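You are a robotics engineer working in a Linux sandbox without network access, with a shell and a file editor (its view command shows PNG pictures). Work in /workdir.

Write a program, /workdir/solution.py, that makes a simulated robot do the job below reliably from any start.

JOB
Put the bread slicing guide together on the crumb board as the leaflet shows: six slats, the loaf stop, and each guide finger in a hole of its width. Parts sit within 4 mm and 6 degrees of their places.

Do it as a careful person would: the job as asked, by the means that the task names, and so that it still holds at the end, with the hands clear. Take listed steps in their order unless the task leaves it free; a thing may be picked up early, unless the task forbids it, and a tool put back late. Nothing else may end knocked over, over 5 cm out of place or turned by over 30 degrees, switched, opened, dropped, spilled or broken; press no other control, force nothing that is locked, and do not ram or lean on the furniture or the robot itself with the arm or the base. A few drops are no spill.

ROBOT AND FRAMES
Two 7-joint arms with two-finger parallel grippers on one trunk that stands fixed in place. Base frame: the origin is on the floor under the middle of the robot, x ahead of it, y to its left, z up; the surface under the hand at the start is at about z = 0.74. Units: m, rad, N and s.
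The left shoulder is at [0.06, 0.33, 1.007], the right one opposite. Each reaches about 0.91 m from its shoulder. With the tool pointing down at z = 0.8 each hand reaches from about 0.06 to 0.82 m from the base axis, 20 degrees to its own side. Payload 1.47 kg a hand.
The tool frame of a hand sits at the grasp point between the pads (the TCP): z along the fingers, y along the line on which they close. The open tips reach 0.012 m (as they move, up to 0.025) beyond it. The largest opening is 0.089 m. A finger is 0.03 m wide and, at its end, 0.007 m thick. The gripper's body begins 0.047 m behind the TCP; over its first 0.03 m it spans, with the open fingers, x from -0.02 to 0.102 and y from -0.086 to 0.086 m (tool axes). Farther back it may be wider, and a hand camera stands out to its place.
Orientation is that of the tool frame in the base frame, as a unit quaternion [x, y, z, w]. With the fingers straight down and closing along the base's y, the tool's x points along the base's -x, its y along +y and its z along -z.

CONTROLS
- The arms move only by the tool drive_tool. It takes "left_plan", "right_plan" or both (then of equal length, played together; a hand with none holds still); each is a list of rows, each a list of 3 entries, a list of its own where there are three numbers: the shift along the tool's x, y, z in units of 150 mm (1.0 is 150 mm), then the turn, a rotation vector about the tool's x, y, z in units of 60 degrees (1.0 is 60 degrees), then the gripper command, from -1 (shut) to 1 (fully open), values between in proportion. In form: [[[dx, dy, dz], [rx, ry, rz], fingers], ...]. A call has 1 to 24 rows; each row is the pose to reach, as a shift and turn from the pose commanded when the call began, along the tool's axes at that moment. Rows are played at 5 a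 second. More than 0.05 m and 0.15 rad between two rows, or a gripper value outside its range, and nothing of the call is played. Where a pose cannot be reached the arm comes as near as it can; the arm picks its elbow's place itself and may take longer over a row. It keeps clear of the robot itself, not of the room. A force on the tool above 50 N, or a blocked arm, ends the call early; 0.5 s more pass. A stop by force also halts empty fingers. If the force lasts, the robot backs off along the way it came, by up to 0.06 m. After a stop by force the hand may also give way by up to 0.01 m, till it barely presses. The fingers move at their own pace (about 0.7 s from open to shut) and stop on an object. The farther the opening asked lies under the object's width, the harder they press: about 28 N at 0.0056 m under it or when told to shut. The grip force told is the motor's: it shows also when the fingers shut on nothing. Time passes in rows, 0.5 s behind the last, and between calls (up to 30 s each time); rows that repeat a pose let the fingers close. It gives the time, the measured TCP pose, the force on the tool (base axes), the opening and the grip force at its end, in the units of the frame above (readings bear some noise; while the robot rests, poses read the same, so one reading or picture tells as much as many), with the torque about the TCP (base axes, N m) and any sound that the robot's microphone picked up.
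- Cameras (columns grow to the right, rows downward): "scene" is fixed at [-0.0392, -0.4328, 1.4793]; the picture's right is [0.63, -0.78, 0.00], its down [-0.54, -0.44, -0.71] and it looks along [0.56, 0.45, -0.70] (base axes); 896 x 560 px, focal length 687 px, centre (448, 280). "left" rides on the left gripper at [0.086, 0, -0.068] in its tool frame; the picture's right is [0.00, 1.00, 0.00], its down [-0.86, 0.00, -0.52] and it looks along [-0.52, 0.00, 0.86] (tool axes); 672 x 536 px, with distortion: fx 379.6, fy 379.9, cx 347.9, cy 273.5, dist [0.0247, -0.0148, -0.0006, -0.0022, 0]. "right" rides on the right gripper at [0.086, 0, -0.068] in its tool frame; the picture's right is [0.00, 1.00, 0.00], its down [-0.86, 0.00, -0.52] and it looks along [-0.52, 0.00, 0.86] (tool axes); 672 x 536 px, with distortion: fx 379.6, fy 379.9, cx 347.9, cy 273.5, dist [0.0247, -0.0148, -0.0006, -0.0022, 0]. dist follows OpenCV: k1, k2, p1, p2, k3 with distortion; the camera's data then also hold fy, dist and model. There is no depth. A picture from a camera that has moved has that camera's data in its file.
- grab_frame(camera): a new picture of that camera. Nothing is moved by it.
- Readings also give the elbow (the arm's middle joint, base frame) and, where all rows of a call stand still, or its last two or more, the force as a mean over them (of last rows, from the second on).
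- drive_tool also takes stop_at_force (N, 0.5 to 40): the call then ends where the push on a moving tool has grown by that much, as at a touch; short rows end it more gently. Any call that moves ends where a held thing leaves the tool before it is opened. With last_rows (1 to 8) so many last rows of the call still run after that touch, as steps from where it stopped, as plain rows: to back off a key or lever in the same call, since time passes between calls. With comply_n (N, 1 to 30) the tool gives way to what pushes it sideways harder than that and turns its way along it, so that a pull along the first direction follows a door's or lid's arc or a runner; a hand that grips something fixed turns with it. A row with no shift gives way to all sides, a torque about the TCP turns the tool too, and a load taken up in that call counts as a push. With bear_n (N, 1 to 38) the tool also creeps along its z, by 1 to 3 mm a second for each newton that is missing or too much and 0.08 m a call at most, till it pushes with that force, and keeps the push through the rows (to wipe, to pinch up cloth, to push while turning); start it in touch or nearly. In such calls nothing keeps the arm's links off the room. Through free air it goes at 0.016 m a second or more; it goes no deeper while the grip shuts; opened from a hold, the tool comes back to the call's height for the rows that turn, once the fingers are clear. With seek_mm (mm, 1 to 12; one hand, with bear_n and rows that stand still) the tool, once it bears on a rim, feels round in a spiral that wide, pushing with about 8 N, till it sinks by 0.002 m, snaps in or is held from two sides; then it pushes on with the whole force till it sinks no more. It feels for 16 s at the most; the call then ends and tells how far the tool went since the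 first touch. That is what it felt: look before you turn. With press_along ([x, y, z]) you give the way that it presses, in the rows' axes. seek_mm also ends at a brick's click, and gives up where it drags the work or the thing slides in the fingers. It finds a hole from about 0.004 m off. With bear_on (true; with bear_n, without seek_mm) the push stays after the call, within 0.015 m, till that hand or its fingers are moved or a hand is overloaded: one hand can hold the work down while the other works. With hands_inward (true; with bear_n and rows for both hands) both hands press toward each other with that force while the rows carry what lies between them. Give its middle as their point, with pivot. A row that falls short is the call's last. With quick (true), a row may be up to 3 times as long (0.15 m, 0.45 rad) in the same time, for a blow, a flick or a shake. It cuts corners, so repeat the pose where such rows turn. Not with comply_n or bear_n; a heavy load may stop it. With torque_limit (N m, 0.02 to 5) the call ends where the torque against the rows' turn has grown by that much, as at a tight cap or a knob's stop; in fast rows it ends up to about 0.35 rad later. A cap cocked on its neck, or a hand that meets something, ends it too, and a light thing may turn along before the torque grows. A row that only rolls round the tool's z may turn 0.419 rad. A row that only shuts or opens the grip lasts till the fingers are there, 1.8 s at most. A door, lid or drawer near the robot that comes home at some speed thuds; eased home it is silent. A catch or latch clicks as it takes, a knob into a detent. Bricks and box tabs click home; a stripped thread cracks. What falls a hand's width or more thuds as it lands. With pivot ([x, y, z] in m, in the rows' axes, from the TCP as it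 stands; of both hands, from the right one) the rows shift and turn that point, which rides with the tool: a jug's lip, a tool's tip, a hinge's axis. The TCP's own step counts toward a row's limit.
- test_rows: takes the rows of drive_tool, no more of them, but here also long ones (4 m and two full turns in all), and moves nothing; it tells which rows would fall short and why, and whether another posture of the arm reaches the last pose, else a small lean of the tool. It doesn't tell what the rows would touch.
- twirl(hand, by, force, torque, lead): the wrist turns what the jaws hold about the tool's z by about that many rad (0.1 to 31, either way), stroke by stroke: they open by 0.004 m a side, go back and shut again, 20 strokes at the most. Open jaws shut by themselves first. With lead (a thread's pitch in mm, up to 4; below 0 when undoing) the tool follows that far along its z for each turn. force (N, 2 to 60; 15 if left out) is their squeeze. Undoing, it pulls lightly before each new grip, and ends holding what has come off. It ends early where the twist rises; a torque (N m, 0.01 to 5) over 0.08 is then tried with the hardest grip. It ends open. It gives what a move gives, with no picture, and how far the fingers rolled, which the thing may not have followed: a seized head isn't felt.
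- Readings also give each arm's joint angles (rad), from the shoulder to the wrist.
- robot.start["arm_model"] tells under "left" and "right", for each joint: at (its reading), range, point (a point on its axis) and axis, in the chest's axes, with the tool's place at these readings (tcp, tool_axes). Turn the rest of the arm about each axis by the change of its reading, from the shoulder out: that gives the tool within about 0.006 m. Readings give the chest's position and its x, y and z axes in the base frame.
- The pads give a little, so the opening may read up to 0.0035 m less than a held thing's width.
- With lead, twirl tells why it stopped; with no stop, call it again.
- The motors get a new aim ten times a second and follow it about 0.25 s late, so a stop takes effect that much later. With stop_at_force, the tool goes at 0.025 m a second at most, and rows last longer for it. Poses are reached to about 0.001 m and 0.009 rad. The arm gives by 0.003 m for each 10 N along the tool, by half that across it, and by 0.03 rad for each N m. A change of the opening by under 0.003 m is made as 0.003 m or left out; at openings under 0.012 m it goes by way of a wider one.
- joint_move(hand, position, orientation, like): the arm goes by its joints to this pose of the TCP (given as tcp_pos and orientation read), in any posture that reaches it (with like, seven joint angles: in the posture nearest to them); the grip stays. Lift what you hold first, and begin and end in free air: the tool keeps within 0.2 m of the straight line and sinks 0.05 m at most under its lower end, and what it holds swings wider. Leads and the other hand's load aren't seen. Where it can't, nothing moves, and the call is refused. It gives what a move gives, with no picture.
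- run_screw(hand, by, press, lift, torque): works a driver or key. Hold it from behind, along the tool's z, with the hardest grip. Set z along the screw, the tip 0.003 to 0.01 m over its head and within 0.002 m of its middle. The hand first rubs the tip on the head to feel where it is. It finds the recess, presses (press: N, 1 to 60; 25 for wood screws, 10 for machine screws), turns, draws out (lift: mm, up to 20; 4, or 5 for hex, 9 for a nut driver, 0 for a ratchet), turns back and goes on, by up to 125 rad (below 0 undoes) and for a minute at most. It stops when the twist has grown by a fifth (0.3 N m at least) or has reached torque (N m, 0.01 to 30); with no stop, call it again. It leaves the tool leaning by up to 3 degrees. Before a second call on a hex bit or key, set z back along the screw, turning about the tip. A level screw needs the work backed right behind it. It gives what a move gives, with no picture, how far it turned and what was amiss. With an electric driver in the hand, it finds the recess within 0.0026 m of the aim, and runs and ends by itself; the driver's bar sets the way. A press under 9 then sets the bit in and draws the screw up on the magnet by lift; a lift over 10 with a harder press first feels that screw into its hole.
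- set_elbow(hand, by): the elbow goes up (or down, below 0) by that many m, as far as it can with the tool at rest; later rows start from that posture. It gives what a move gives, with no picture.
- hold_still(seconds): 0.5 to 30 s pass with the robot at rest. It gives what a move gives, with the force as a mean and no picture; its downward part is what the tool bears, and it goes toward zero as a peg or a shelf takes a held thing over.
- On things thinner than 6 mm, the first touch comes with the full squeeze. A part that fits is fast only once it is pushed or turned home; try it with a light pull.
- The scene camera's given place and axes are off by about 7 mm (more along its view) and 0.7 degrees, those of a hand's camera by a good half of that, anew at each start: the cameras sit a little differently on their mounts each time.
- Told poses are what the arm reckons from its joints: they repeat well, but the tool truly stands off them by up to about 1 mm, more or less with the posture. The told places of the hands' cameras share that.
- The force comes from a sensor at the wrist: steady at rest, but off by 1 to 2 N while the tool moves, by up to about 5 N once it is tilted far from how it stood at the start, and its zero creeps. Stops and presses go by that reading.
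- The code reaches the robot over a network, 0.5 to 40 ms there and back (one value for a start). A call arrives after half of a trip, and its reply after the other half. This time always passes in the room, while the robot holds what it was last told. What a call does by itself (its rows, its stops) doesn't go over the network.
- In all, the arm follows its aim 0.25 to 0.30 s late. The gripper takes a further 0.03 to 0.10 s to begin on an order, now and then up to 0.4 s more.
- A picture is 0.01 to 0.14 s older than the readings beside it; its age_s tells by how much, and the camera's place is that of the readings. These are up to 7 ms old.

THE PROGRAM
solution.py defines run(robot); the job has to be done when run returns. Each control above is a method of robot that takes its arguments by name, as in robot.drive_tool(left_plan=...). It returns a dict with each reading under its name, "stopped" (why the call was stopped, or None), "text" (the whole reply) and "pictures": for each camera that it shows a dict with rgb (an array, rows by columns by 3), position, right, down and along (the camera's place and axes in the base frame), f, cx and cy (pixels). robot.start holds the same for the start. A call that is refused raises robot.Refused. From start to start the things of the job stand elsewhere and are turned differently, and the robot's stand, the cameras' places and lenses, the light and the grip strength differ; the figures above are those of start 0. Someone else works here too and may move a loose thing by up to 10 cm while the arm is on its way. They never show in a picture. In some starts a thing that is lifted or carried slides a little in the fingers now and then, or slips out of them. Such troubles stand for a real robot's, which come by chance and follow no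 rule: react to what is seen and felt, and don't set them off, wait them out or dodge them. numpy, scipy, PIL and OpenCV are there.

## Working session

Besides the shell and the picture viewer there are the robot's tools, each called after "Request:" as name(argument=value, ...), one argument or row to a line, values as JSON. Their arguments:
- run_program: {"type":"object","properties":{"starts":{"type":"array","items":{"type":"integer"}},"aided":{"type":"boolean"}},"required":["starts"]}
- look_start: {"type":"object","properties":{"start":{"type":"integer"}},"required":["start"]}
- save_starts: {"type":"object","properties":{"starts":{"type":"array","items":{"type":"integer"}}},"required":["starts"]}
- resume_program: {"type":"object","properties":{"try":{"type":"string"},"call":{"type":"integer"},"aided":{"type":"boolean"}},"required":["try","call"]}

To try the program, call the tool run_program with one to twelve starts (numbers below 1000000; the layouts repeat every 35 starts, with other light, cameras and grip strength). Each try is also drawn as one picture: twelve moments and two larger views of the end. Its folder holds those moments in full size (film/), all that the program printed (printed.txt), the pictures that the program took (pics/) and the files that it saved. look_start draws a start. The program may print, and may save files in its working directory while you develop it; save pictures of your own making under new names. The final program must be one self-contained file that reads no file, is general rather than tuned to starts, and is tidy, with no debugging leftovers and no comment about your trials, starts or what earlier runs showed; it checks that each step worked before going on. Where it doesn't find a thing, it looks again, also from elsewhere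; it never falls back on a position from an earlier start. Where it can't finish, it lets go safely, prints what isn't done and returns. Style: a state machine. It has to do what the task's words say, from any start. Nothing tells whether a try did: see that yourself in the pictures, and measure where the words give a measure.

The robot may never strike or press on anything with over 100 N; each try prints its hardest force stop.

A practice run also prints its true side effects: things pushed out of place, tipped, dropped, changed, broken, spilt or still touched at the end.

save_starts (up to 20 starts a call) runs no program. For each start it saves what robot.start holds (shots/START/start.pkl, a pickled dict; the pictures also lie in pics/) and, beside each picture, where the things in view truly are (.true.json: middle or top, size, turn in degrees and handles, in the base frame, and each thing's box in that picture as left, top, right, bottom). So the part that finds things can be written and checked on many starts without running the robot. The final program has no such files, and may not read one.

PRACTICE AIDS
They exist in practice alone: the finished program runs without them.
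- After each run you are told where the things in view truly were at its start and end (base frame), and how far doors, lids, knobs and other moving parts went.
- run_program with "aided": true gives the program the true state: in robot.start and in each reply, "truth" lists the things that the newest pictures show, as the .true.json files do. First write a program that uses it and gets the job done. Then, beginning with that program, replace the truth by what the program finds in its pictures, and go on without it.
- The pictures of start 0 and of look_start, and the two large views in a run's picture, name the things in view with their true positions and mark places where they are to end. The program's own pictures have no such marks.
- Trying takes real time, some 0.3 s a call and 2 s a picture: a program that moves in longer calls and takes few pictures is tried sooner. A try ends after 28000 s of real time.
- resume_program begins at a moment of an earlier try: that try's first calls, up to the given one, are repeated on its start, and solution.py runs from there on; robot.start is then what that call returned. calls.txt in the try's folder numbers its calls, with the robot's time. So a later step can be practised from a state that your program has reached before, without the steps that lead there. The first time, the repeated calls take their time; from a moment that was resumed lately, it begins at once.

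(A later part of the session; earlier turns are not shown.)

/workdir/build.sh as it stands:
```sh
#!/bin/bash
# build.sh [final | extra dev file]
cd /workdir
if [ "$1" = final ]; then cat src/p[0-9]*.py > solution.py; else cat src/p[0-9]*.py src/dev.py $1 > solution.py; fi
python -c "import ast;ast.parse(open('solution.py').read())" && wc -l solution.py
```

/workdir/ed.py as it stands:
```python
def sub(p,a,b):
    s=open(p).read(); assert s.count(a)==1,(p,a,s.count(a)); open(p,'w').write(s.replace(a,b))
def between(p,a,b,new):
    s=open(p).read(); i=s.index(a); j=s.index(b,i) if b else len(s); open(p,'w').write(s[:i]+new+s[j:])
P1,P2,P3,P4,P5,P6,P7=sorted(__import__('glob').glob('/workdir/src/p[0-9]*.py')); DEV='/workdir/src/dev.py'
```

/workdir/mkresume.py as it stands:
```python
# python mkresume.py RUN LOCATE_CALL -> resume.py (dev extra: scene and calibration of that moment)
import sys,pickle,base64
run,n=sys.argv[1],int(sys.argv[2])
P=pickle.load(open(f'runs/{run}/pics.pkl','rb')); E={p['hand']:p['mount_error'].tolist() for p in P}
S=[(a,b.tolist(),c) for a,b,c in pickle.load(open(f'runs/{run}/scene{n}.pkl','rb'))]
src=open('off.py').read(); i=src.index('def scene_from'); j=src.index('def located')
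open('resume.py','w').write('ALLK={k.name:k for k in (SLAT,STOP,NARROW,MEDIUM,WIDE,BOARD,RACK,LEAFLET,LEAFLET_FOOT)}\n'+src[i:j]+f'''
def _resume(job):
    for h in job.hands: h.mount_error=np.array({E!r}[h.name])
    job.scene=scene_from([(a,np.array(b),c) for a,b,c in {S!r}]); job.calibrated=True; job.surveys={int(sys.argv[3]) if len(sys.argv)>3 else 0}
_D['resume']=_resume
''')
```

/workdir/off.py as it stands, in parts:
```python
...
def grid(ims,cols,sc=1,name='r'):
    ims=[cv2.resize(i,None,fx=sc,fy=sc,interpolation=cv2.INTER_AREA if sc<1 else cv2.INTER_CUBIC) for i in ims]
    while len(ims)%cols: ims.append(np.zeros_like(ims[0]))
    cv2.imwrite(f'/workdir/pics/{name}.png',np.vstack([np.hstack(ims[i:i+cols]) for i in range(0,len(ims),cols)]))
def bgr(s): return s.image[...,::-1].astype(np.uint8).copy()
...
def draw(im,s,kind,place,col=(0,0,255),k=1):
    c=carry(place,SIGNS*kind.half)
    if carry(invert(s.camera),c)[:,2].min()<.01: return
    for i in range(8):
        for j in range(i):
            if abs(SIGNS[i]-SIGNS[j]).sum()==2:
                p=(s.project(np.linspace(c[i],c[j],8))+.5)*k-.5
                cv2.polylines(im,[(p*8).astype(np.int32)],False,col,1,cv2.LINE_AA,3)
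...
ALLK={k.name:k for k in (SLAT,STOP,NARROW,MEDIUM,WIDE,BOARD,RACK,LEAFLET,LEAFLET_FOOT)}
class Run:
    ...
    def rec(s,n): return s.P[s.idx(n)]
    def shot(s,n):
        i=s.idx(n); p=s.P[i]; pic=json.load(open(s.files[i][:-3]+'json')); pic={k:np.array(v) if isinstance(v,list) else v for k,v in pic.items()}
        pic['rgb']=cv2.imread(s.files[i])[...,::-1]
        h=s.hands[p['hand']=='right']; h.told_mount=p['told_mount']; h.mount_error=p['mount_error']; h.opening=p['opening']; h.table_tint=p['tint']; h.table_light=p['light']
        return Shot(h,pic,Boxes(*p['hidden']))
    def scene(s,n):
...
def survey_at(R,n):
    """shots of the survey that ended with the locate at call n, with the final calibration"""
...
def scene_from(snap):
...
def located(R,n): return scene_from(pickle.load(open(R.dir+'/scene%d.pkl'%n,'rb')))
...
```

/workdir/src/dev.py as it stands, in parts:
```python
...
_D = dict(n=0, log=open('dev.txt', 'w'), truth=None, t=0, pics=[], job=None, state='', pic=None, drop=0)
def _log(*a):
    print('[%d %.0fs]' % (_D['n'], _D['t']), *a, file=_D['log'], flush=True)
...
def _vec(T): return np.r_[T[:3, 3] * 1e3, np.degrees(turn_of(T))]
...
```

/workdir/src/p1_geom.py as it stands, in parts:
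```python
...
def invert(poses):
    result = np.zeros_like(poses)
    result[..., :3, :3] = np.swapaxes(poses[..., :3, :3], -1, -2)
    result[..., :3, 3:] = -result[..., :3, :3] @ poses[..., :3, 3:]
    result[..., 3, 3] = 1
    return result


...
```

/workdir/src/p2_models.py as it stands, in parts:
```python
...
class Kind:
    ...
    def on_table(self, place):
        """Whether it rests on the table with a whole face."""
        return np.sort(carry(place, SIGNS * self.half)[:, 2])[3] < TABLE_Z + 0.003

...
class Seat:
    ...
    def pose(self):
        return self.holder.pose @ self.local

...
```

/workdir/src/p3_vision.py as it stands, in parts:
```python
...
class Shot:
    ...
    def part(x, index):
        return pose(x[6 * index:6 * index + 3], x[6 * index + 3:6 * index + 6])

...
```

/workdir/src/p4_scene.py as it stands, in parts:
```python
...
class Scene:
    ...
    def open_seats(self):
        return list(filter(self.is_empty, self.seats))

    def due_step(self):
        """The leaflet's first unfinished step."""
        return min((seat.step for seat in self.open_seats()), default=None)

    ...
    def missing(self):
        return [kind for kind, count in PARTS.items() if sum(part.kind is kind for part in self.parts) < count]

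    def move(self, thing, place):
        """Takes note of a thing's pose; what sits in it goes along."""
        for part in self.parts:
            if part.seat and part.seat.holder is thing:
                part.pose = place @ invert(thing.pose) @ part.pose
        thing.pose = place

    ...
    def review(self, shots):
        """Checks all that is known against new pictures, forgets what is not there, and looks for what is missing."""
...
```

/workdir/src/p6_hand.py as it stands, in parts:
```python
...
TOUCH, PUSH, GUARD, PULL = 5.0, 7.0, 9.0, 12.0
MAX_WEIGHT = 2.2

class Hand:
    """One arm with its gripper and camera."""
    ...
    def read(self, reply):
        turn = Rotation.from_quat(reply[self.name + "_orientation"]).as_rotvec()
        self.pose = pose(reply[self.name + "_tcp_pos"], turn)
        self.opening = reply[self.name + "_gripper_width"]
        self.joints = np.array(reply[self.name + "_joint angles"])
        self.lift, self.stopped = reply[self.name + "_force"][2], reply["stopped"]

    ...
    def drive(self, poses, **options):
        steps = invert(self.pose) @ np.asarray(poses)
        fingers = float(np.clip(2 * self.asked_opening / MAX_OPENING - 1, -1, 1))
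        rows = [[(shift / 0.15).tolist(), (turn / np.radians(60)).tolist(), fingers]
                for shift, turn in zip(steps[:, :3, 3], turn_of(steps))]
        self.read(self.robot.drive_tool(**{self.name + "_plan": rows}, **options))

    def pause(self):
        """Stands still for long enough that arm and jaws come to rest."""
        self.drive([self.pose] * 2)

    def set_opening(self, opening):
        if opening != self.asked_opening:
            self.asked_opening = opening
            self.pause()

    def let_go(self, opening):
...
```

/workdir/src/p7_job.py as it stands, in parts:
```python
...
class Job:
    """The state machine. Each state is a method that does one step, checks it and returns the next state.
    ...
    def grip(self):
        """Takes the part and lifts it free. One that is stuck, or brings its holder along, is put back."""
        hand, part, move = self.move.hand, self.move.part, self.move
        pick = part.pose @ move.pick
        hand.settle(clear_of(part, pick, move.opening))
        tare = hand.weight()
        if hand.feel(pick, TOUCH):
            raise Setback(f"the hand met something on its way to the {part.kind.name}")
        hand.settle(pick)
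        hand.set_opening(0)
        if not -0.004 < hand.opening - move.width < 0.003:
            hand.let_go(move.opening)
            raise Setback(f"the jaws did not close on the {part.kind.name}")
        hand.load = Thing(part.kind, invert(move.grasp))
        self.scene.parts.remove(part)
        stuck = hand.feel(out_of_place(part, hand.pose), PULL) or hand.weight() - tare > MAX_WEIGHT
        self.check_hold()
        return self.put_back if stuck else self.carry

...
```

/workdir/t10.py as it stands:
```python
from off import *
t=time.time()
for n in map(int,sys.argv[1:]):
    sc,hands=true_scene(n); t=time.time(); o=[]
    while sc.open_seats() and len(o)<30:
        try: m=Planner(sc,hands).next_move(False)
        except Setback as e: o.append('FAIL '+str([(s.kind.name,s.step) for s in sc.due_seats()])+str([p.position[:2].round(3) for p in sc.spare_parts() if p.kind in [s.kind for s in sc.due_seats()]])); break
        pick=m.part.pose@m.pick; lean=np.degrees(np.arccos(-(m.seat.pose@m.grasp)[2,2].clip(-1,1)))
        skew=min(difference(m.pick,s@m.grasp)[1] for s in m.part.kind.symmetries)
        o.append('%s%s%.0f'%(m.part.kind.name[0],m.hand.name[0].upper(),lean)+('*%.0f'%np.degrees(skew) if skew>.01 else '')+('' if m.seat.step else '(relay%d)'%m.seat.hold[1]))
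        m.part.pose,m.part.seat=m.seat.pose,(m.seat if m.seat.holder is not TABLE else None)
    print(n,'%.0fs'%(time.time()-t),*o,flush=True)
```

```bash
cd /workdir && grep -v "T held" runs/019_start12/dev.txt | cut -c1-330 | head -100
```

```text
[0 0s] withdraw (0.0) 
[28 1051s] survey (0.5) 
[50 1088s] look_closely (0.4) 
[50 1088s] locate (8.5) board [535.57  91.39 756.34  -0.05   0.07 -88.2 ] parts 19 open 13 suspects [] loose ['loaf stop [0.535, 0.211, 0.802] up[0.01, 0.1, -0.99]']
[50 1088s] choose (0.3) left loaf stop [0.535, 0.211, 0.802] up[0.01, 0.1, -0.99] -> step 3 [-119.0, 0.0, 2] lean 0 cost 0.15 open 32 grasp [ 0.    0.   38.92] skew 0
[54 1102s]   measure loaf stop [ 0.36 -0.74 -0.79  0.   -0.16 -0.21] support 0.94 (34 of 37)
[54 1102s]   measure loaf stop [ 0.36 -0.74 -0.79  0.   -0.16 -0.21] support 0.94 (34 of 37)
[54 1102s]   shows 0.99
[56 1103s]   measure loaf stop [-0.2  -0.25 -0.16  0.06 -0.18 -0.  ] support 0.87 (32 of 37)
[56 1103s]   measure loaf stop [-0.21 -0.26 -0.25  0.04 -0.19 -0.01] support 0.89 (33 of 37)
[56 1103s]   shows 1.00
[56 1103s] approach (0.1) 
[67 1117s]   weight 5.40 width 14.0 loaf stop
[67 1117s] grip (0.0) width 14.0 joints off [-0.01  0.    0.01 -0.    0.03  0.    0.  ]
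[68 1119s]   feel: off goal [ 0.42 -0.52 18.95] force [-0.6 -0.3 -0.5] width 12.0
[74 1128s] put_back (0.3) NUDGE left loaf stop [0.536, 0.211, 0.803] up[0.0, 0.1, -0.99] way [0. 0. 0.] pick [ 483.25  208.96  873.12 -166.3    68.88    0.  ]
[80 1135s]   measure loaf stop [ 0.18 -0.16  0.13  0.02  0.    0.25] support 0.01 (0 of 46)
[80 1135s]   measure loaf stop [-0.03  0.01 -0.15  0.    0.01 -0.03] support 0.01 (0 of 46)
[80 1135s]   shows 0.27
[80 1135s] approach RAISED Setback('the loaf stop is not where it was')
[81 1136s] recover (0.0) 
[84 1140s] withdraw (0.0) 
[112 1172s] survey (0.4) 
[134 1209s] look_closely (0.4) 
[134 1209s] locate (8.2) board [534.16  94.73 756.57  -0.     0.14 -90.08] parts 19 open 13 suspects [] loose ['loaf stop [0.535, 0.263, 0.764] up[0.88, -0.01, -0.48]']
[134 1209s] choose (14.8) left loaf stop [0.535, 0.263, 0.764] up[0.88, -0.01, -0.48] -> step None [440.0, -120.0, 1] lean 40 cost 3.01 open 89 grasp [19.92 62.96  0.  ] skew 14
[138 1239s]   measure loaf stop [-0.83 -0.09 -0.29 -0.28  0.03 -0.02] support 0.95 (22 of 24)
[138 1239s]   measure loaf stop [-0.84 -0.09 -0.29 -0.28  0.03 -0.03] support 0.95 (22 of 24)
[138 1239s]   shows 1.00
[140 1243s]   measure loaf stop [ 0.14 -0.53 -0.19  0.06  0.19 -0.21] support 0.93 (34 of 36)
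[140 1243s]   measure loaf stop [ 0.14 -0.54 -0.19  0.06  0.19 -0.21] support 0.93 (34 of 36)
[140 1243s]   shows 1.00
[140 1243s] approach (0.1) 
[149 1254s]   stopped: stopped in row 1 (left hand): the force on the tool passed its limit at 50 N (the readings are from after the stop); the commanded pose is now the measured one
[151 1257s]   weight 0.40 width 0.0 loaf stop
[151 1257s] grip RAISED Setback('the loaf stop has left the hand')
[152 1258s] recover (0.0) 
[157 1268s] withdraw (0.0) 
[185 1294s] survey (0.4) 
[207 1330s] look_closely (0.4) 
[207 1330s] locate (8.3) board [534.3   94.82 756.33   0.1    0.04 -90.15] parts 19 open 13 suspects [] loose ['loaf stop [0.546, 0.266, 0.76] up[0.94, 0.01, 0.34]']
[207 1330s] choose (9.9) right loaf stop [0.546, 0.266, 0.76] up[0.94, 0.01, 0.34] -> step None [440.0, -120.0, 1] lean 50 cost 2.11 open 89 grasp [-11.82  62.91  -0.  ] skew 14
[211 1355s]   measure loaf stop [-1.11  0.58 -1.18 -0.01  0.15 -0.32] support 0.93 (31 of 34)
[211 1355s]   measure loaf stop [-1.12  0.52 -1.18  0.01  0.13 -0.34] support 0.87 (29 of 34)
[211 1355s]   shows 1.00
[213 1359s]   measure loaf stop [-0.16  0.39  0.11 -0.01  0.2   0.29] support 0.96 (40 of 41)
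[213 1359s]   measure loaf stop [-0.15  0.38  0.11 -0.01  0.21  0.29] support 0.94 (39 of 41)
[213 1359s]   shows 1.00
[213 1359s] approach (0.2) 
[223 1373s] grip RAISED Setback('the jaws did not close on the loaf stop')
[224 1374s] recover (0.0) 
[225 1376s] withdraw RAISED Setback('the right hand did not get there: it fell short')
[225 1376s]     time: 1375.6 | left_tcp_pos: [0.4632, 0.4407, 1.0581] | left_orientation: [0.955, 0.127, 0.265, -0.038] | left_force: [-0.7, -0.2, -0.1] | left_ft_torque: [0.05, -0.07, -0.01] | left_gripper_width: 0.0888 | left_grip_force: 0.1 | left_joint angles: [-0.264, -0.6, -0.003, 2.531, -0.007, 0.668, 0.002] | left_elbow:
[225 1376s]     left [ 463.4   440.8  1058.1  -167.88  -22.32  -46.58] [-0.26 -0.6  -0.    2.53 -0.01  0.67  0.  ] [-0.27 -0.6   0.    2.53  0.    0.67  0.  ]
[225 1376s]     right [482.2  257.5  893.   -25.17 135.91  -7.25] [ 1.17  0.74 -0.12  1.39 -0.81  0.79 -1.89] [ 1.09  0.73  0.    1.38  0.    0.83 -1.85]
[226 1377s] recover (0.0) 
[230 1384s] withdraw (0.0) 
[258 1412s] survey (0.5) 
[280 1449s] look_closely (0.4) 
[280 1449s] locate (9.7) board [532.51 104.62 756.32  -0.01   0.05 -91.53] parts 19 open 13 suspects [] loose ['loaf stop [0.581, 0.289, 0.746] up[1.0, -0.0, -0.0]']
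[280 1449s] choose (17.8) NUDGE left loaf stop [0.581, 0.289, 0.746] up[1.0, -0.0, -0.0] way [-90.   0.   0.] pick [ 581.09  289.16  776.69 -127.28  127.28    0.  ]
[284 1481s]   measure loaf stop [ 0.39 -0.75  0.38 -0.   -0.02  0.  ] support 0.94 (39 of 42)
[284 1481s]   measure loaf stop [ 0.39 -0.75  0.38 -0.   -0.02  0.  ] support 0.94 (39 of 42)
[284 1481s]   shows 1.00
[287 1487s]   measure loaf stop [ 0.46 -0.04  0.5  -0.34 -0.04 -0.05] support 0.95 (28 of 30)
[287 1487s]   measure loaf stop [ 0.46 -0.04  0.51 -0.34 -0.04 -0.05] support 0.95 (28 of 30)
[287 1487s]   shows 1.00
[287 1487s] approach (0.2) 
[288 1489s]   feel: off goal [ 0.34 -0.32 24.38] force [-0.6 -0.2  0.1] width 0.0
[289 1493s]   drag [-87.3   0.3   0.1] time: 1492.9 | left_tcp_pos: [0.4949, 0.2882, 0.7762] | left_orientation: [0.708, -0.706, 0.002, -0.003] | left_force: [1.4, 0.1, 5.9] | left_ft_torque: [0.03, -0.11, 0.01] | left_gripper_width: 0.0 | left_grip_force: 20.5 | left_joint angles: [0.072, 0.237, 0.024, 2.377, -0.012, 0.52, -1.4
[289 1493s] nudge (0.0) 
[294 1501s] withdraw (0.0) 
[322 1529s] survey (0.5) 
[344 1565s] look_closely (0.5) 
[344 1565s] locate (8.2) board [532.56 104.73 756.62   0.15  -0.05 -91.52] parts 19 open 13 suspects [] loose ['loaf stop [0.491, 0.29, 0.747] up[1.0, 0.0, -0.0]']
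[344 1565s] choose (13.7) left loaf stop [0.491, 0.29, 0.747] up[1.0, 0.0, -0.0] -> step None [440.0, -160.0, 0] lean 0 cost 1.60 open 89 grasp [ 12.93 -67.5   -0.  ] skew 0
[348 1591s]   measure loaf stop [ 0.29 -0.2   0.52 -0.17  0.   -0.  ] support 1.00 (24 of 24)
[348 1591s]   measure loaf stop [ 0.3  -0.2   0.52 -0.17  0.   -0.  ] support 1.00 (24 of 24)
[348 1591s]   shows 1.00
[350 1596s]   measure loaf stop [ 0.88 -0.93  0.14 -0.01 -0.   -0.01] support 1.00 (23 of 23)
[350 1596s]   measure loaf stop [ 0.88 -0.93  0.14 -0.01 -0.   -0.02] support 1.00 (23 of 23)
[350 1596s]   shows 1.00
[350 1596s] approach (0.2) 
[360 1607s]   weight 1.00 width 79.9 loaf stop
[360 1607s] grip (0.0) width 79.9 joints off [-0.02  0.    0.02  0.   -0.   -0.    0.  ]
[364 1613s]   measure loaf stop [-0.18  0.22  0.   -0.31  0.08 -0.1 ] support 1.00 (24 of 23)
[364 1613s]   measure loaf stop [-0.18  0.22 -0.02 -0.35  0.14 -0.11] support 1.00 (24 of 23)
[364 1613s]   measure loaf stop [-0.17  0.22 -0.02 -0.35  0.15 -0.11] support 1.00 (24 of 23)
[364 1613s] carry (0.1) 
[370 1620s] align (0.1) 
[371 1621s]   feel: off goal [-0.1 -0.7  8.9] force [-0.6  0.1 -0.4] width 79.9
[371 1621s] insert (0.0) 
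[375 1625s]   shows 1.00
[375 1625s] release (0.1) 
[378 1632s] choose (1.4) right loaf stop [0.44, -0.16, 0.746] up[1.0, 0.0, 0.0] -> step None [440.0, -120.0, 1] lean 50 cost 1.78 open 89 grasp [-17.82  62.91  -0.  ] skew 0
[382 1639s]   measure loaf stop [ 0.67 -1.79  1.14  0.2   0.    0.01] support 1.00 (24 of 24)
[382 1639s]   measure loaf stop [ 0.67 -1.79  1.14  0.2   0.    0.01] support 1.00 (24 of 24)
[382 1639s]   shows 1.00
[384 1644s]   measure loaf stop [ 0.18  1.54 -0.12 -0.22 -0.03  0.02] support 0.88 (36 of 41)
[384 1644s]   measure loaf stop [ 0.17  1.54 -0.12 -0.21 -0.02  0.02] support 0.88 (36 of 41)
```

```bash
cd /workdir && grep -v "T held\|measure\|shows\|joints off\|feel:" runs/019_start12/dev.txt | cut -c1-250 | sed -n 62,100p; grep weight runs/019_start12/dev.txt | awk '{printf "%s ", $4}'
```

```text
[430 1703s] carry (0.2) 
[436 1712s] align (0.1) 
[437 1714s] insert (0.0) 
[441 1718s] release (0.1) 
[441 1718s] choose (0.0) 
[446 1726s] withdraw (0.0) 
[474 1756s] survey (0.5) 
[496 1792s] look_closely (0.5) 
[496 1792s] locate (3.3) board [532.55 104.65 756.41   0.04   0.01 -91.54] parts 19 open 12 suspects [] loose []
[496 1792s] choose (0.7) left wide guide finger [0.587, 0.473, 0.799] up[-0.0, 0.0, 1.0] -> step 4 [-18.0, 80.0, 2] lean 0 cost 0.16 open 32 grasp [ 0.   -0.   51.42] skew 0
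[502 1803s] approach (0.2) 
[511 1814s]   weight 0.30 width 12.0 wide guide finger
[514 1818s] carry (0.2) 
[520 1828s] align (0.1) 
[521 1830s] insert (0.0) 
[525 1834s] release (0.1) 
[525 1834s] choose (0.3) left wide guide finger [0.659, 0.432, 0.798] up[0.0, -0.0, 1.0] -> step 4 [12.0, 80.0, 2] lean 0 cost 0.27 open 32 grasp [ 6.   -0.   51.42] skew 0
[532 1845s] approach (0.2) 
[543 1858s]   weight 0.20 width 12.0 wide guide finger
[546 1862s] carry (0.2) 
[552 1871s] align (0.1) 
[553 1874s] insert (0.0) 
[557 1877s] release (0.1) 
[557 1877s] choose (0.2) left medium guide finger [0.641, 0.489, 0.798] up[0.0, -0.0, 1.0] -> step 4 [-44.0, 80.0, 2] lean 0 cost 0.32 open 32 grasp [-8.   -0.   51.42] skew 0
[564 1888s] approach (0.2) 
[575 1900s]   weight -0.10 width 12.0 medium guide finger
[578 1904s] carry (0.1) 
[584 1913s] align (0.1) 
[585 1915s] insert (0.0) 
[589 1918s] release (0.1) 
[589 1918s] choose (0.2) left medium guide finger [0.605, 0.416, 0.798] up[0.0, 0.0, 1.0] -> step 4 [-66.0, 80.0, 2] lean 0 cost 0.32 open 32 grasp [-8.   -0.   51.42] skew 0
[596 1930s] approach (0.2) 
[607 1943s]   weight 0.00 width 12.0 medium guide finger
[611 1951s] carry (0.2) 
[617 1960s] align (0.1) 
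[618 1962s] insert (0.0) 
[622 1966s] release (0.1) 
[622 1966s] choose (0.3) left narrow guide finger [0.676, 0.374, 0.798] up[0.0, -0.0, 1.0] -> step 4 [-85.0, 80.0, 2] lean 0 cost 0.52 open 32 grasp [-10.    -0.    58.42] skew 0
[628 1975s] approach (0.2) 
5.40 0.40 1.00 1.40 1.10 0.30 0.20 -0.10 0.00 0.00 -0.30 0.20 0.00 0.10 0.20 0.10 0.40 
```

```bash
cd /workdir && cat > t33.py <<'E'
exec(open('/workdir/off.py').read())
R=Run('019_start12')
ims=[]
for n in (56,80,138,140,211,213):
    s=R.shot(n); im=bgr(s); r=R.rec(n)
    if r['part']: draw(im,s,ALLK[r['part'][0]],r['part'][1])
    ims.append(im)
grid(ims,3,0.75)
E
python t33.py
```

```text
(no output)
```

View /workdir/pics/r.png

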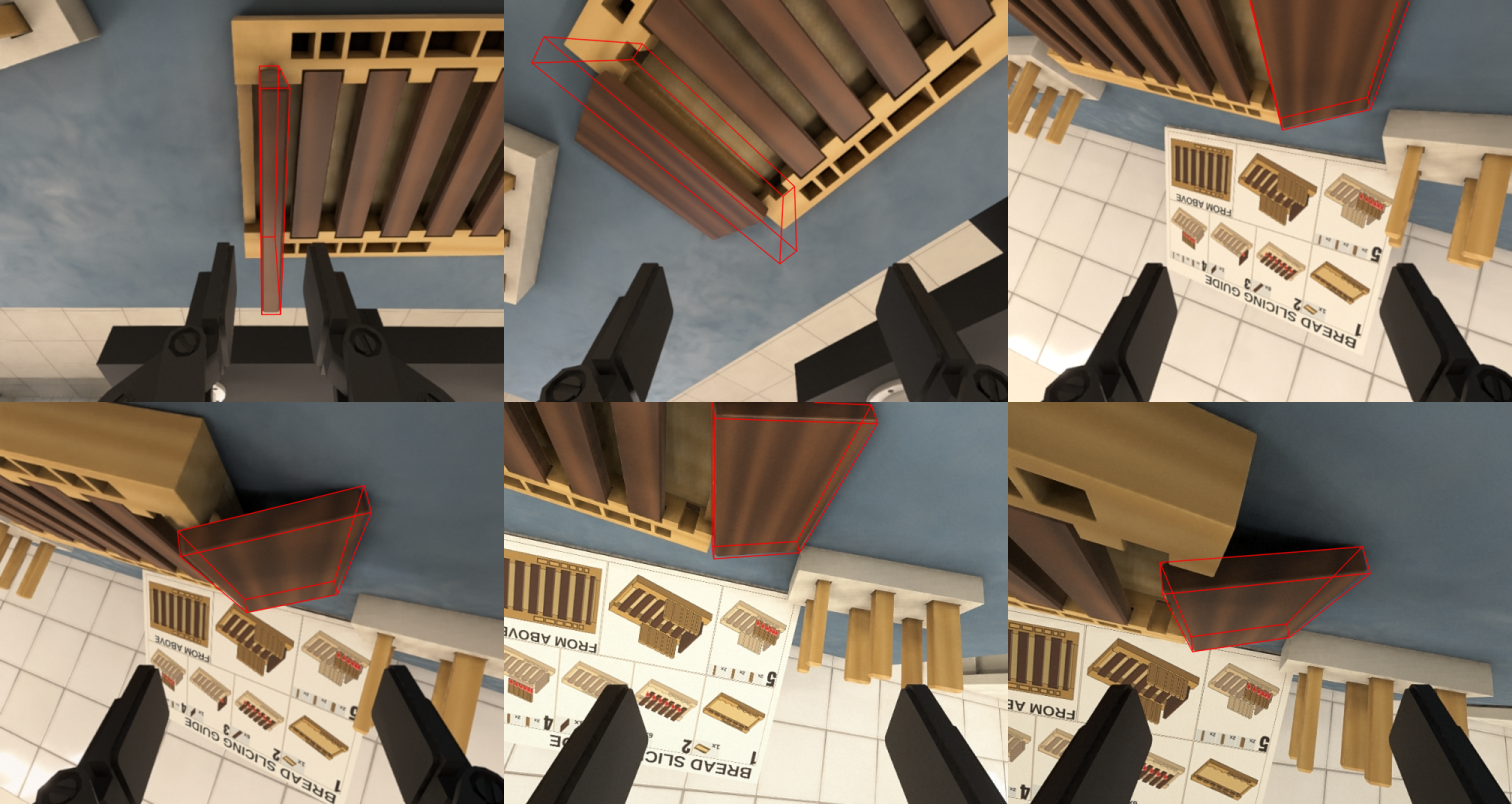

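```bash
cd /workdir && sed -n 139,153p runs/019_start12/calls.txt; head -3 runs/019_start12/calls.txt; wc -l runs/019_start12/calls.txt; ls runs/019_start12 | head -30
```

```text
139 207.5 s grab_frame
140 212.2 s drive_tool
141 213.6 s drive_tool
142 213.6 s grab_frame
143 214.6 s drive_tool
144 215.5 s drive_tool
145 216.5 s drive_tool
146 217.6 s drive_tool
147 219.0 s drive_tool
148 220.0 s drive_tool
149 221.3 s drive_tool
150 222.9 s drive_tool
151 224.4 s drive_tool
152 226.5 s joint_move
153 227.4 s drive_tool
1 3.7 s joint_move
2 4.7 s drive_tool
3 8.2 s joint_move
1695 runs/019_start12/calls.txt
calls.txt
dev.txt
film
film.png
pics
pics.pkl
printed.txt
scene134.pkl
scene207.pkl
scene280.pkl
scene344.pkl
scene496.pkl
scene50.pkl
scene736.pkl
scene978.pkl
solution.py
```

```bash
cd /workdir && sed -n '849,868p' runs/019_start12/calls.txt | tr '\n' ';'; python - <<'E'
from ed import *
sub(P6,'''    def pause(self):
        """Stands still for long enough that arm and jaws come to rest."""
        self.drive([self.pose] * 2)

    def set_opening(self, opening):
        if opening != self.asked_opening:
            self.asked_opening = opening
            self.pause()
''','''    def pause(self, **options):
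        """Stands still for long enough that arm and jaws come to rest."""
        self.drive([self.pose] * 2, **options)

    def set_opening(self, opening, **options):
        if opening != self.asked_opening:
            self.asked_opening = opening
            self.pause(**options)

    def take(self, width, yielding):
        """Shuts the jaws; tells whether they met something of that width. A yielding hand gives way to what won't move."""
        for opening in (max(width - 0.012, 0), 0):
            self.set_opening(opening, **({"comply_n": TOUCH} if yielding else {}))
            if self.stopped or not -0.004 < self.opening - width < 0.003:
                return False
        return True
''')
sub(P6,"MAX_WEIGHT = 2.2","MAX_WEIGHT = 2.5")
sub(P7,'''        hand.set_opening(0)
        if not -0.004 < hand.opening - move.width < 0.003:
''','''        if not hand.take(move.width, yielding=not part.seat and not part.kind.on_table(part.pose)):
''')
E
python mkresume.py 019_start12 134 2 && ./build.sh resume.py
```

```text
849 1205.0 s drive_tool;850 1207.8 s joint_move;851 1208.7 s drive_tool;852 1233.9 s joint_move;853 1234.8 s drive_tool;854 1239.2 s drive_tool;855 1239.2 s grab_frame;856 1243.2 s drive_tool;857 1243.2 s grab_frame;858 1244.2 s drive_tool;859 1245.2 s drive_tool;860 1246.2 s drive_tool;861 1247.1 s drive_tool;862 1249.9 s drive_tool;863 1250.8 s drive_tool;864 1251.8 s drive_tool;865 1252.7 s drive_tool;866 1253.6 s drive_tool;867 1255.7 s drive_tool;868 1256.7 s drive_tool;2045 solution.py
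```

```bash
cd /workdir && cat >> resume.py <<'E'
_ch = Job.choose
def choose(self): return None if self.scene.due_step() > 3 else _ch(self)
Job.choose = choose
_take = Hand.take
def _take2(self, width, yielding):
    p = self.pose; r = _take(self, width, yielding); _log('  take', r, yielding, _vec(invert(p) @ self.pose), _D['last'][self.name + '_force'], self.opening, _D['last']['text'][-300:].replace('\n', ' | ')); return r
Hand.take = _take2
E
./build.sh resume.py
```

```text
2052 solution.py
```

Request:
resume_program(
  try="019_start12",
  call=851,
  aided=true,
)

```text
start 12: the program ran to its end; ended at 1729 s after 329 calls; force stops 0; side effects: none; picture: runs/020_start12/film.png
truly, at the start (base frame, m): crumb board middle [0.536, 0.091, 0.756], turned -88.0 degrees; board slat middle [0.371, 0.092, 0.746], turned -10.0 degrees; board slat middle [0.36, -0.145, 0.746], turned -147.0 degrees; board slat middle [0.474, 0.5, 0.746], turned -113.0 degrees; board slat middle [0.503, -0.189, 0.746], turned -129.0 degrees; board slat middle [0.434, 0.367, 0.746], turned -139.0 degrees; board slat middle [0.57, -0.361, 0.746], turned -64.0 degrees; loaf stop middle [0.677, 0.14, 0.78], turned 15.0 degrees; narrow guide finger middle [0.707, -0.165, 0.798], turned -77.0 degrees; narrow guide finger middle [0.639, -0.12, 0.798], turned -77.0 degrees; medium guide finger middle [0.694, -0.107, 0.798], turned -77.0 degrees; medium guide finger middle [0.721, -0.224, 0.798], turned -77.0 degrees; wide guide finger middle [0.667, -0.237, 0.798], turned -77.0 degrees; wide guide finger middle [0.653, -0.178, 0.798], turned -77.0 degrees; narrow guide finger middle [0.62, 0.351, 0.798], turned -73.0 degrees; narrow guide finger middle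 [0.674, 0.367, 0.798], turned -73.0 degrees
truly, at the end (base frame, m): crumb board middle [0.535, 0.094, 0.756], turned -90.0 degrees; board slat middle [0.535, 0.026, 0.766], turned 90.0 degrees; board slat middle [0.535, 0.104, 0.766], turned 90.0 degrees; board slat middle [0.535, -0.013, 0.766], turned -90.0 degrees; board slat middle [0.535, 0.144, 0.766], turned 90.0 degrees; board slat middle [0.535, 0.182, 0.766], turned 90.0 degrees; board slat middle [0.535, 0.065, 0.766], turned -90.0 degrees; loaf stop middle [0.536, 0.213, 0.79], turned -90.0 degrees; narrow guide finger middle [0.707, -0.165, 0.798], turned -77.0 degrees; narrow guide finger middle [0.639, -0.12, 0.798], turned -77.0 degrees; medium guide finger middle [0.694, -0.107, 0.798], turned -77.0 degrees; medium guide finger middle [0.721, -0.224, 0.798], turned -77.0 degrees; wide guide finger middle [0.667, -0.237, 0.798], turned -77.0 degrees; wide guide finger middle [0.653, -0.178, 0.798], turned -77.0 degrees; narrow guide finger middle [0.62, 0.351, 0.798], turned -73.0 degrees; narrow guide finger middle [0.674, 0.367, 0.798], turned -73.0 degrees
grip: the jaws did not close on the loaf stop
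grip: the jaws did not close on the loaf stop
carry: the loaf stop cannot be made out in the hand
```

```bash
cd /workdir && grep -v "T held\|shows\|joints off" runs/020_start12/dev.txt | cut -c1-420 | head -90
```

```text
[0 0s] withdraw (0.0) 
[28 1236s] survey (0.4) 
[50 1273s] look_closely (0.5) 
[50 1273s] locate (8.4) board [534.19  94.82 756.63   0.09   0.11 -90.09] parts 19 open 13 suspects [] loose ['loaf stop [0.535, 0.264, 0.764] up[0.88, -0.01, -0.48]']
[50 1273s] choose (17.5) left loaf stop [0.535, 0.264, 0.764] up[0.88, -0.01, -0.48] -> step None [440.0, -120.0, 1] lean 40 cost 3.07 open 89 grasp [19.92 62.96  0.  ] skew 14
[54 1306s]   measure loaf stop [-0.78 -0.19 -0.59 -0.14  0.06  0.06] support 0.95 (22 of 24)
[54 1306s]   measure loaf stop [-0.79 -0.19 -0.59 -0.14  0.06  0.06] support 0.95 (22 of 24)
[56 1310s]   measure loaf stop [-0.22 -0.26  0.17  0.08  0.19 -0.12] support 0.92 (34 of 37)
[56 1310s]   measure loaf stop [-0.22 -0.26  0.17  0.08  0.19 -0.11] support 0.92 (34 of 37)
[56 1310s] approach (0.1) 
[65 1321s]   stopped: stopped in row 2 (left hand): the held thing left the tool; the commanded pose is now the measured one
[65 1321s]   take False True [-4.68 -1.09 -2.23 -0.21 -0.78  1.01] [-1.8, 0.1, 2.6] 0.0685 0.0581, -0.2989, 1.278] | left joints allow a turn about the tool's z of: [3.665, -2.443] | chest position: [-0.0, -0.0001, 1.007] | chest axes: [[1.0, 0.0, 0.0001], [0.0, 1.0, 0.0], [-0.0001, 0.0, 1.0]] | stopped in row 2 (left hand): the held thing left the tool; the commanded pose is now the measured one
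[66 1322s] grip RAISED Setback('the jaws did not close on the loaf stop')
[67 1324s] recover (0.0) 
[71 1333s] withdraw (0.0) 
[99 1362s] survey (0.4) 
[121 1398s] look_closely (0.4) 
[121 1398s] locate (8.2) board [534.14  94.68 756.52   0.07   0.07 -90.1 ] parts 19 open 13 suspects [] loose ['loaf stop [0.541, 0.266, 0.764] up[0.89, -0.01, -0.45]']
[121 1398s] choose (17.0) left loaf stop [0.541, 0.266, 0.764] up[0.89, -0.01, -0.45] -> step None [440.0, -160.0, 0] lean 0 cost 1.21 open 89 grasp [12.93  0.   -0.  ] skew 10
[125 1429s]   measure loaf stop [-0.38  0.29  0.51 -0.25  0.07 -0.1 ] support 0.98 (43 of 43)
[125 1429s]   measure loaf stop [-0.38  0.29  0.51 -0.25  0.07 -0.11] support 0.98 (43 of 43)
[127 1433s]   measure loaf stop [ 0.01  0.21 -0.09 -0.06  0.12 -0.24] support 0.91 (39 of 43)
[127 1433s]   measure loaf stop [ 0.01  0.21 -0.08 -0.07  0.11 -0.24] support 0.88 (38 of 43)
[127 1433s] approach (0.1) 
[136 1444s]   stopped: stopped in row 2 (left hand): the held thing left the tool; the commanded pose is now the measured one
[136 1444s]   take False True [ 2.65  4.35 -7.9   0.81  0.58 -0.03] [-0.8, -0.3, 0.2] 0.0676  -0.2989, 1.2782] | left joints allow a turn about the tool's z of: [3.665, -3.665] | chest position: [0.0002, -0.0, 1.007] | chest axes: [[1.0, 0.0, -0.0001], [0.0, 1.0, -0.0001], [0.0001, 0.0001, 1.0]] | stopped in row 2 (left hand): the held thing left the tool; the commanded pose is now the measured one
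[137 1445s] grip RAISED Setback('the jaws did not close on the loaf stop')
[138 1446s] recover (0.0) 
[142 1452s] withdraw (0.0) 
[170 1480s] survey (0.4) 
[192 1516s] look_closely (0.4) 
[192 1516s] locate (8.1) board [534.2   94.54 756.48  -0.02   0.11 -90.12] parts 19 open 13 suspects [] loose ['loaf stop [0.544, 0.271, 0.757] up[0.96, -0.01, -0.27]']
[192 1516s] choose (8.9) right loaf stop [0.544, 0.271, 0.757] up[0.96, -0.01, -0.27] -> step None [440.0, -120.0, 1] lean 30 cost 2.45 open 89 grasp [17.72 62.36  0.  ] skew 10
[196 1542s]   measure loaf stop [-1.89 -0.45  0.82  0.02  0.05  0.21] support 0.99 (45 of 45)
[196 1542s]   measure loaf stop [-1.87 -0.45  0.82  0.02  0.06  0.2 ] support 1.00 (45 of 45)
[198 1546s]   measure loaf stop [ 0.25 -0.1  -0.19 -0.13 -0.1   0.04] support 0.94 (43 of 46)
[198 1546s]   measure loaf stop [ 0.25 -0.1  -0.19 -0.12 -0.1   0.03] support 0.94 (43 of 46)
[198 1546s] approach (0.3) 
[208 1557s]   take True True [-0.01 -0.12 -0.08  0.    0.    0.  ] [-2.7, -1.2, -0.7] 0.0816 ight_grip_force: 25.1 | right_joint angles: [1.405, 1.056, -0.391, 1.344, -1.166, 0.688, 1.813] | right_elbow: [0.1261, -0.058, 1.109] | right joints allow a turn about the tool's z of: [2.269, -4.887] | chest position: [0.0001, -0.0001, 1.007] | chest axes: [[1.0, 0.0, 0.0], [0.0, 1.0, 0.0], [0.0, 0.0, 1.0]]
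[210 1560s]   weight 1.00 width 81.6 loaf stop
[214 1567s]   measure loaf stop [ 0.48  0.12 -0.04 -0.03 -0.01  0.13] support 0.03 (1 of 46)
[214 1567s]   measure loaf stop [-1.03  2.6  -0.13 -0.38 -0.95 -2.12] support 0.32 (14 of 45)
[214 1567s]   measure loaf stop [-3.57  2.75  0.57 -0.54 -0.14 -0.46] support 0.32 (14 of 46)
[218 1570s]   measure loaf stop [-0.29  1.42  0.06  0.01  0.01 -0.17] support 0.22 (10 of 46)
[218 1570s]   measure loaf stop [-2.84  1.63  0.23 -0.35 -0.38 -0.97] support 0.26 (12 of 46)
[218 1570s]   measure loaf stop [-4.38  1.73  0.45 -0.41 -0.08 -0.88] support 0.27 (12 of 46)
[222 1574s]   measure loaf stop [-0.26  0.2   0.15 -0.05  0.02 -0.12] support 0.02 (0 of 46)
[222 1574s]   measure loaf stop [-3.61  2.4   0.63 -0.39  0.25 -0.21] support 0.29 (9 of 31)
[222 1574s]   measure loaf stop [-4.53  2.51  0.36 -0.2   0.15 -0.09] support 0.32 (14 of 45)
[226 1578s]   measure loaf stop [-0.05  0.23  0.01 -0.01 -0.   -0.04] support 0.02 (0 of 46)
[226 1578s]   measure loaf stop [-3.94  1.99  0.22 -0.19 -0.16  0.12] support 0.29 (13 of 46)
[226 1578s]   measure loaf stop [-4.61  0.34  0.56 -0.38  0.19 -1.37] support 0.06 (2 of 46)
[230 1582s]   measure loaf stop [-0.01  0.07  0.   -0.   -0.   -0.01] support 0.02 (1 of 46)
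[230 1582s]   measure loaf stop [-3.23  2.08  0.17 -0.17 -0.1  -0.26] support 0.31 (14 of 46)
[230 1582s]   measure loaf stop [-4.33  2.19  0.28 -0.36 -0.31 -0.38] support 0.29 (13 of 46)
[234 1587s]   measure loaf stop [-0.5   0.46 -0.28  0.04 -0.03 -0.38] support 0.05 (2 of 45)
[234 1587s]   measure loaf stop [-4.91  0.48  0.72 -0.5   0.2  -1.11] support 0.06 (2 of 46)
[234 1587s]   measure loaf stop [-3.42  1.73  0.41 -0.36 -0.09 -0.97] support 0.05 (2 of 46)
[234 1587s] carry RAISED Setback('the loaf stop cannot be made out in the hand')
[235 1588s] recover (0.0) 
[238 1598s]   feel: off goal [ -0.6    0.3  112.44] force [-0.7 -0.5 -1.4] width 81.6
[239 1599s] put_down (0.5) 
[243 1606s] withdraw (0.0) 
[271 1636s] survey (0.5) 
[293 1674s] look_closely (0.4) 
[293 1674s] locate (8.1) board [534.21  94.62 756.43   0.08   0.03 -90.13] parts 19 open 13 suspects [] loose ['loaf stop [0.444, -0.125, 0.808] up[0.0, 1.0, 0.0]']
[293 1674s] choose (0.4) right loaf stop [0.444, -0.125, 0.808] up[0.0, 1.0, 0.0] -> step 3 [-119.0, 0.0, 2] lean 40 cost 0.72 open 32 grasp [-0.   -7.58 42.73] skew 0
[297 1689s]   measure loaf stop [ 0.17  0.3   0.12  0.02 -0.16  0.03] support 1.00 (39 of 39)
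[297 1689s]   measure loaf stop [ 0.17  0.3   0.12  0.02 -0.16  0.03] support 1.00 (39 of 39)
[299 1690s]   measure loaf stop [ 0.06  0.37  0.1  -0.01  0.01  0.05] support 1.00 (39 of 39)
[299 1690s]   measure loaf stop [ 0.06  0.36  0.09 -0.01  0.01  0.05] support 1.00 (39 of 39)
[299 1690s] approach (0.2) 
[309 1704s]   take True False [ 0.    0.    0.   -0.15 -0.   -0.05] [-2.5, -0.7, 0.0] 0.012 ight_grip_force: 25.0 | right_joint angles: [0.49, -0.059, 0.152, 2.758, -2.295, 0.522, -0.422] | right_elbow: [0.087, -0.307, 1.3029] | right joints allow a turn about the tool's z of: [3.491, -2.618] | chest position: [0.0001, -0.0001, 1.007] | chest axes: [[1.0, 0.0, 0.0], [0.0, 1.0, 0.0], [0.0, 0.0, 1.0]]
[311 1706s]   weight 0.30 width 12.0 loaf stop
[315 1714s]   measure loaf stop [ 0.2  -0.23  0.13  0.05 -0.01 -0.04] support 1.00 (23 of 23)
[315 1714s]   measure loaf stop [ 0.3  -0.2   0.14  0.38 -0.15 -0.01] support 1.00 (23 of 23)
[315 1714s]   measure loaf stop [ 0.3  -0.21  0.15  0.38 -0.15 -0.02] support 1.00 (23 of 23)
[315 1714s]   measure crumb board [-0.15 -1.11 -0.48  0.    0.02  0.  ] support 1.00 (165 of 165)
[315 1714s]   measure crumb board [-0.15 -1.11 -0.47  0.    0.02  0.  ] support 1.00 (165 of 165)
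[315 1714s] carry (0.2) 
[318 1720s]   measure crumb board [ 0.21 -0.11 -0.34 -0.03  0.   -0.03] support 1.00 (110 of 110)
[318 1720s]   measure crumb board [ 0.21 -0.11 -0.34 -0.03  0.   -0.03] support 1.00 (110 of 110)
[321 1723s] align (0.1) 
[322 1725s]   feel: off goal [0.8 0.  6.7] force [-2.7 -0.8 -0.4] width 12.0
[322 1725s] insert (0.0) 
[326 1728s] release (0.1) 
```

```bash
cd /workdir && cat > t34.py <<'E'
exec(open('/workdir/off.py').read())
R=Run('016_start19'); n=1283
shots=survey_at(R,n); first=[p['n'] for p in R.P if p['n']<=n][-len(shots)]
sc=scene_from(R.rec(first)['scene']); print(len(sc.parts),[k.name for k in sc.missing()])
t=time.time(); sc.review(shots); print(time.time()-t,len(sc.parts),len(sc.open_seats()),[(p.kind.name,p.position,p.pose[2,:3]) for p in sc.parts if not p.seat])
old=located(R,n); print(len(old.parts),len(old.open_seats()),[(p.kind.name,p.position,p.pose[2,:3]) for p in old.parts if not p.seat])
E
python t34.py; export OMP_NUM_THREADS=1; (python t10.py $(seq 0 17) > o0.txt 2>&1 &) ; timeout 520 python t10.py $(seq 18 34) > o1.txt 2>&1; cat o0.txt o1.txt | cut -c1-220
```

```text
18 ['medium guide finger']
11.848243474960327 19 8 [('medium guide finger', array([ 0.5205, -0.2005,  0.7459]), array([-0.0001,  1.    , -0.    ]))]
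19 9 [('medium guide finger', array([ 0.5205, -0.2005,  0.7459]), array([-0.0001,  1.    , -0.    ])), ('medium guide finger', array([0.7014, 0.0658, 0.8028]), array([-0.0102,  0.0776, -0.9969]))]
0 9s sL0 sL10 sR10 sL10 sR10 sR10 lL0 wR0 wR0 mR0 mR0 nR0 nR0 wL0 wL0 mL0 mL0 nL0 nL0
1 5s sL0 sL10 sL10 sL10 sL10 sR10 lL20*10 wL0 mL0 mL0 wL0 nL0 nL0 wR0 wR10 mR20 mR30 nR30 nL20
2 4s sL0 sL10 sL10 sR10 sL10 sR10 lL10 wR0 wL0 mL0 mL0 nL0 nL0 wR0 wL0 mR0 mR0 nR0 nR0
3 5s sL0 sL10 sR10 sR10 sL10 sL10 lL10 mL0 mL0 wL0 wR0 nL0 nL0 wR0 wL0 mR0 mR0 nR0 nR0
4 5s sL0 sL10 sL10 sL0 sL10 sL10 lL0 wR0 wR0 mR0 mR0 nR0 nR0 wL0 wL0 mL0 mL0 nL0 nL0
5 5s sR0 sL10 sR50 sL10 sR10 sL40*10 lR0 wR0 wR0 mL0 mL0 nL0 nL0 wL0 wL0 mR0 mR0 nR0 nR0
6 5s sR0 sL10 sR10 sL10 sR20*50 sL50*40 lR40 wL0 wL0 mL0 mL0 nL0 nL0 wR0 wR0 mR0 mR0 nR0 nR0
7 4s sL0 sL10 sL10 sL10 sL10 sR10 lL20 wR0 wR0 mR0 mR0 nR0 nR0 wL0 mL0 wL0 mL0 nL0 nL10
8 7s sL0 sL10 sL10 sR10 sL10 sL10 lL0 wL0 wL0 mL0 mL0 nL0 nL0 wR0 wR0 mR0 mR0 nR0 nR0
9 32s sL0 sL10 sL10 sR10 sL10 sR20*40(relay2) sL10 lL0 wL0 wL0 mL0 mL0 nL0 nL0 wR0 wR0 mR0 mR0 nR0 nR0
10 5s sL0 sL10 sL10 sL10 sR10 sL10 lL0 wL0 wL0 mL0 mL0 nL0 nL0 wR0 wR0 mR0 mR0 nR0 nR0
11 7s sL0 sL10 sL10 sR10 sR10 sL30*20 lL50 wR10 wR20 mR40 mL20 nL20 nL20 wL0 wL0 mL0 mR10(relay2) mL0 nR0 nR10
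12 5s sL0 sL10 sL10 sR10 sL10 sL10 lL0 wL0 wL0 mL0 mL0 nL0 nL0 wR0 wR0 mR0 mR0 nR0 nR0
18 7s sL0 sL10 sL10 sR10 sL10 sL10 lL0*10 wR0 wR0 mR0 mR0 nR0 nR0 wL0 wL0 mL0 mL0 nL0 nL0
19 5s sL0 sL10 sR10 sL10 sR10 sL10 lL60 mL0 nL0 nL10 mL20 wL10 wL30 wR0 wR0 mR0 mR0 nR0 nR0
20 5s sL0 sL10 sL10 sR10 sL10 sR20 lL20 wL0 mL0 mL0 wL0 nL0 nL0 wR0 wR0 mR0 mR0 nR0 nR0
21 5s sL0 sL10 sL10 sR10 sL10 sR10 lR20 mL0 nL0 mL0 wL0 wR0 nL0 wR0 mR0 mR0 nR0 nR0 wL0
22 5s sL0 sL10 sL10 sR10 sL10 sR50 lR0 wR0 wR0 mL0 mL0 nL0 nL0 wL0 wL0 mR0 mR0 nR0 nR0
23 5s sL0 sR10 sL10 sL20 sL10 sL10 lR0 wL0 wL0 mL0 mL0 nL0 nL0 wR0 wR0 mR0 mR0 nR0 nR0
24 8s sL0 sL10 sL10 sL10 sR10 sL10 lL0 wR0 wR0 mR0 mR0 nR0 nL0 wL0 wL0 mL0 mL0 nL0 nL0
25 4s sL0 sL10 sL10 sL10 sR10 sL10 lR30 wR0 wR0 mR0 mR0 nR0 nR0 wL0 wL0 mL0 mL0 nL0 nL0
26 6s sR0 sL10 sR0 sL10 sR10 sL20 lL20*10 wL0 mL0 mR0 wL0 nL0 nR0 wR0 wR0 mR0 mL0 nR0 nL0
27 10s sL10 sR0 sL10 sL10 sR10 sR10 lL60*10 wL0 wR0 mL0 mL0 nL0 nL10 wL0 wR0 mR10(relay2) mL0 mR10(relay2) mL0 nR10 nR20
28 6s sR0 sL10 sR10 sL10 sL10 sL50 lR10 wR0 wR0 mL0 mL0 nL0 nL0 wL0 wL0 mR0 mR10 nR0 nR0
29 6s sL0 sL10 sR10 sL10 sR10 sR20 lL50 wR0 wR0 mL0 mR0 nR0 nL0 wL0 mR0 wL10(relay2) wR0 mL10(relay2) mL0 nR0 nL10
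30 7s sL0 sL10 sL0 sL10 sR10 sL10 lL0 wL0 wL0 mL0 mL0 nL0 nL0 wR0 wR0 mL30 mR10(relay2) mR0 nR0 nR0
31 7s sL0 sL10 sL10 sR10 sR10 sL10 lR0 wL0 wL0 mL0 mL0 nL0 nL0 wR0 wR0 mR0 mR0 nR0 nR0
32 6s sR0 sL10 sL10 sR10 sR10 sL10 lR0 wL0 wL0 mL0 mL0 nL0 nL0 wR0 wR0 mR0 mR0 nR0 nR0
33 6s sR0 sR40 sL0 sL10 sL10 sR10 lL20 wL0 wR0 mL0 mR0 nL0 nR0 wR0 mR0 mL10(relay2) mL0 nR0 nL10 wL10(relay2) wL0
34 5s sR0 sL10 sL10 sR10 sL10 sR10 lR10 wL0 wL0 mL0 mL0 nL0 nL0 wR0 wR0 mR0 mR0 nR0 nR0
```

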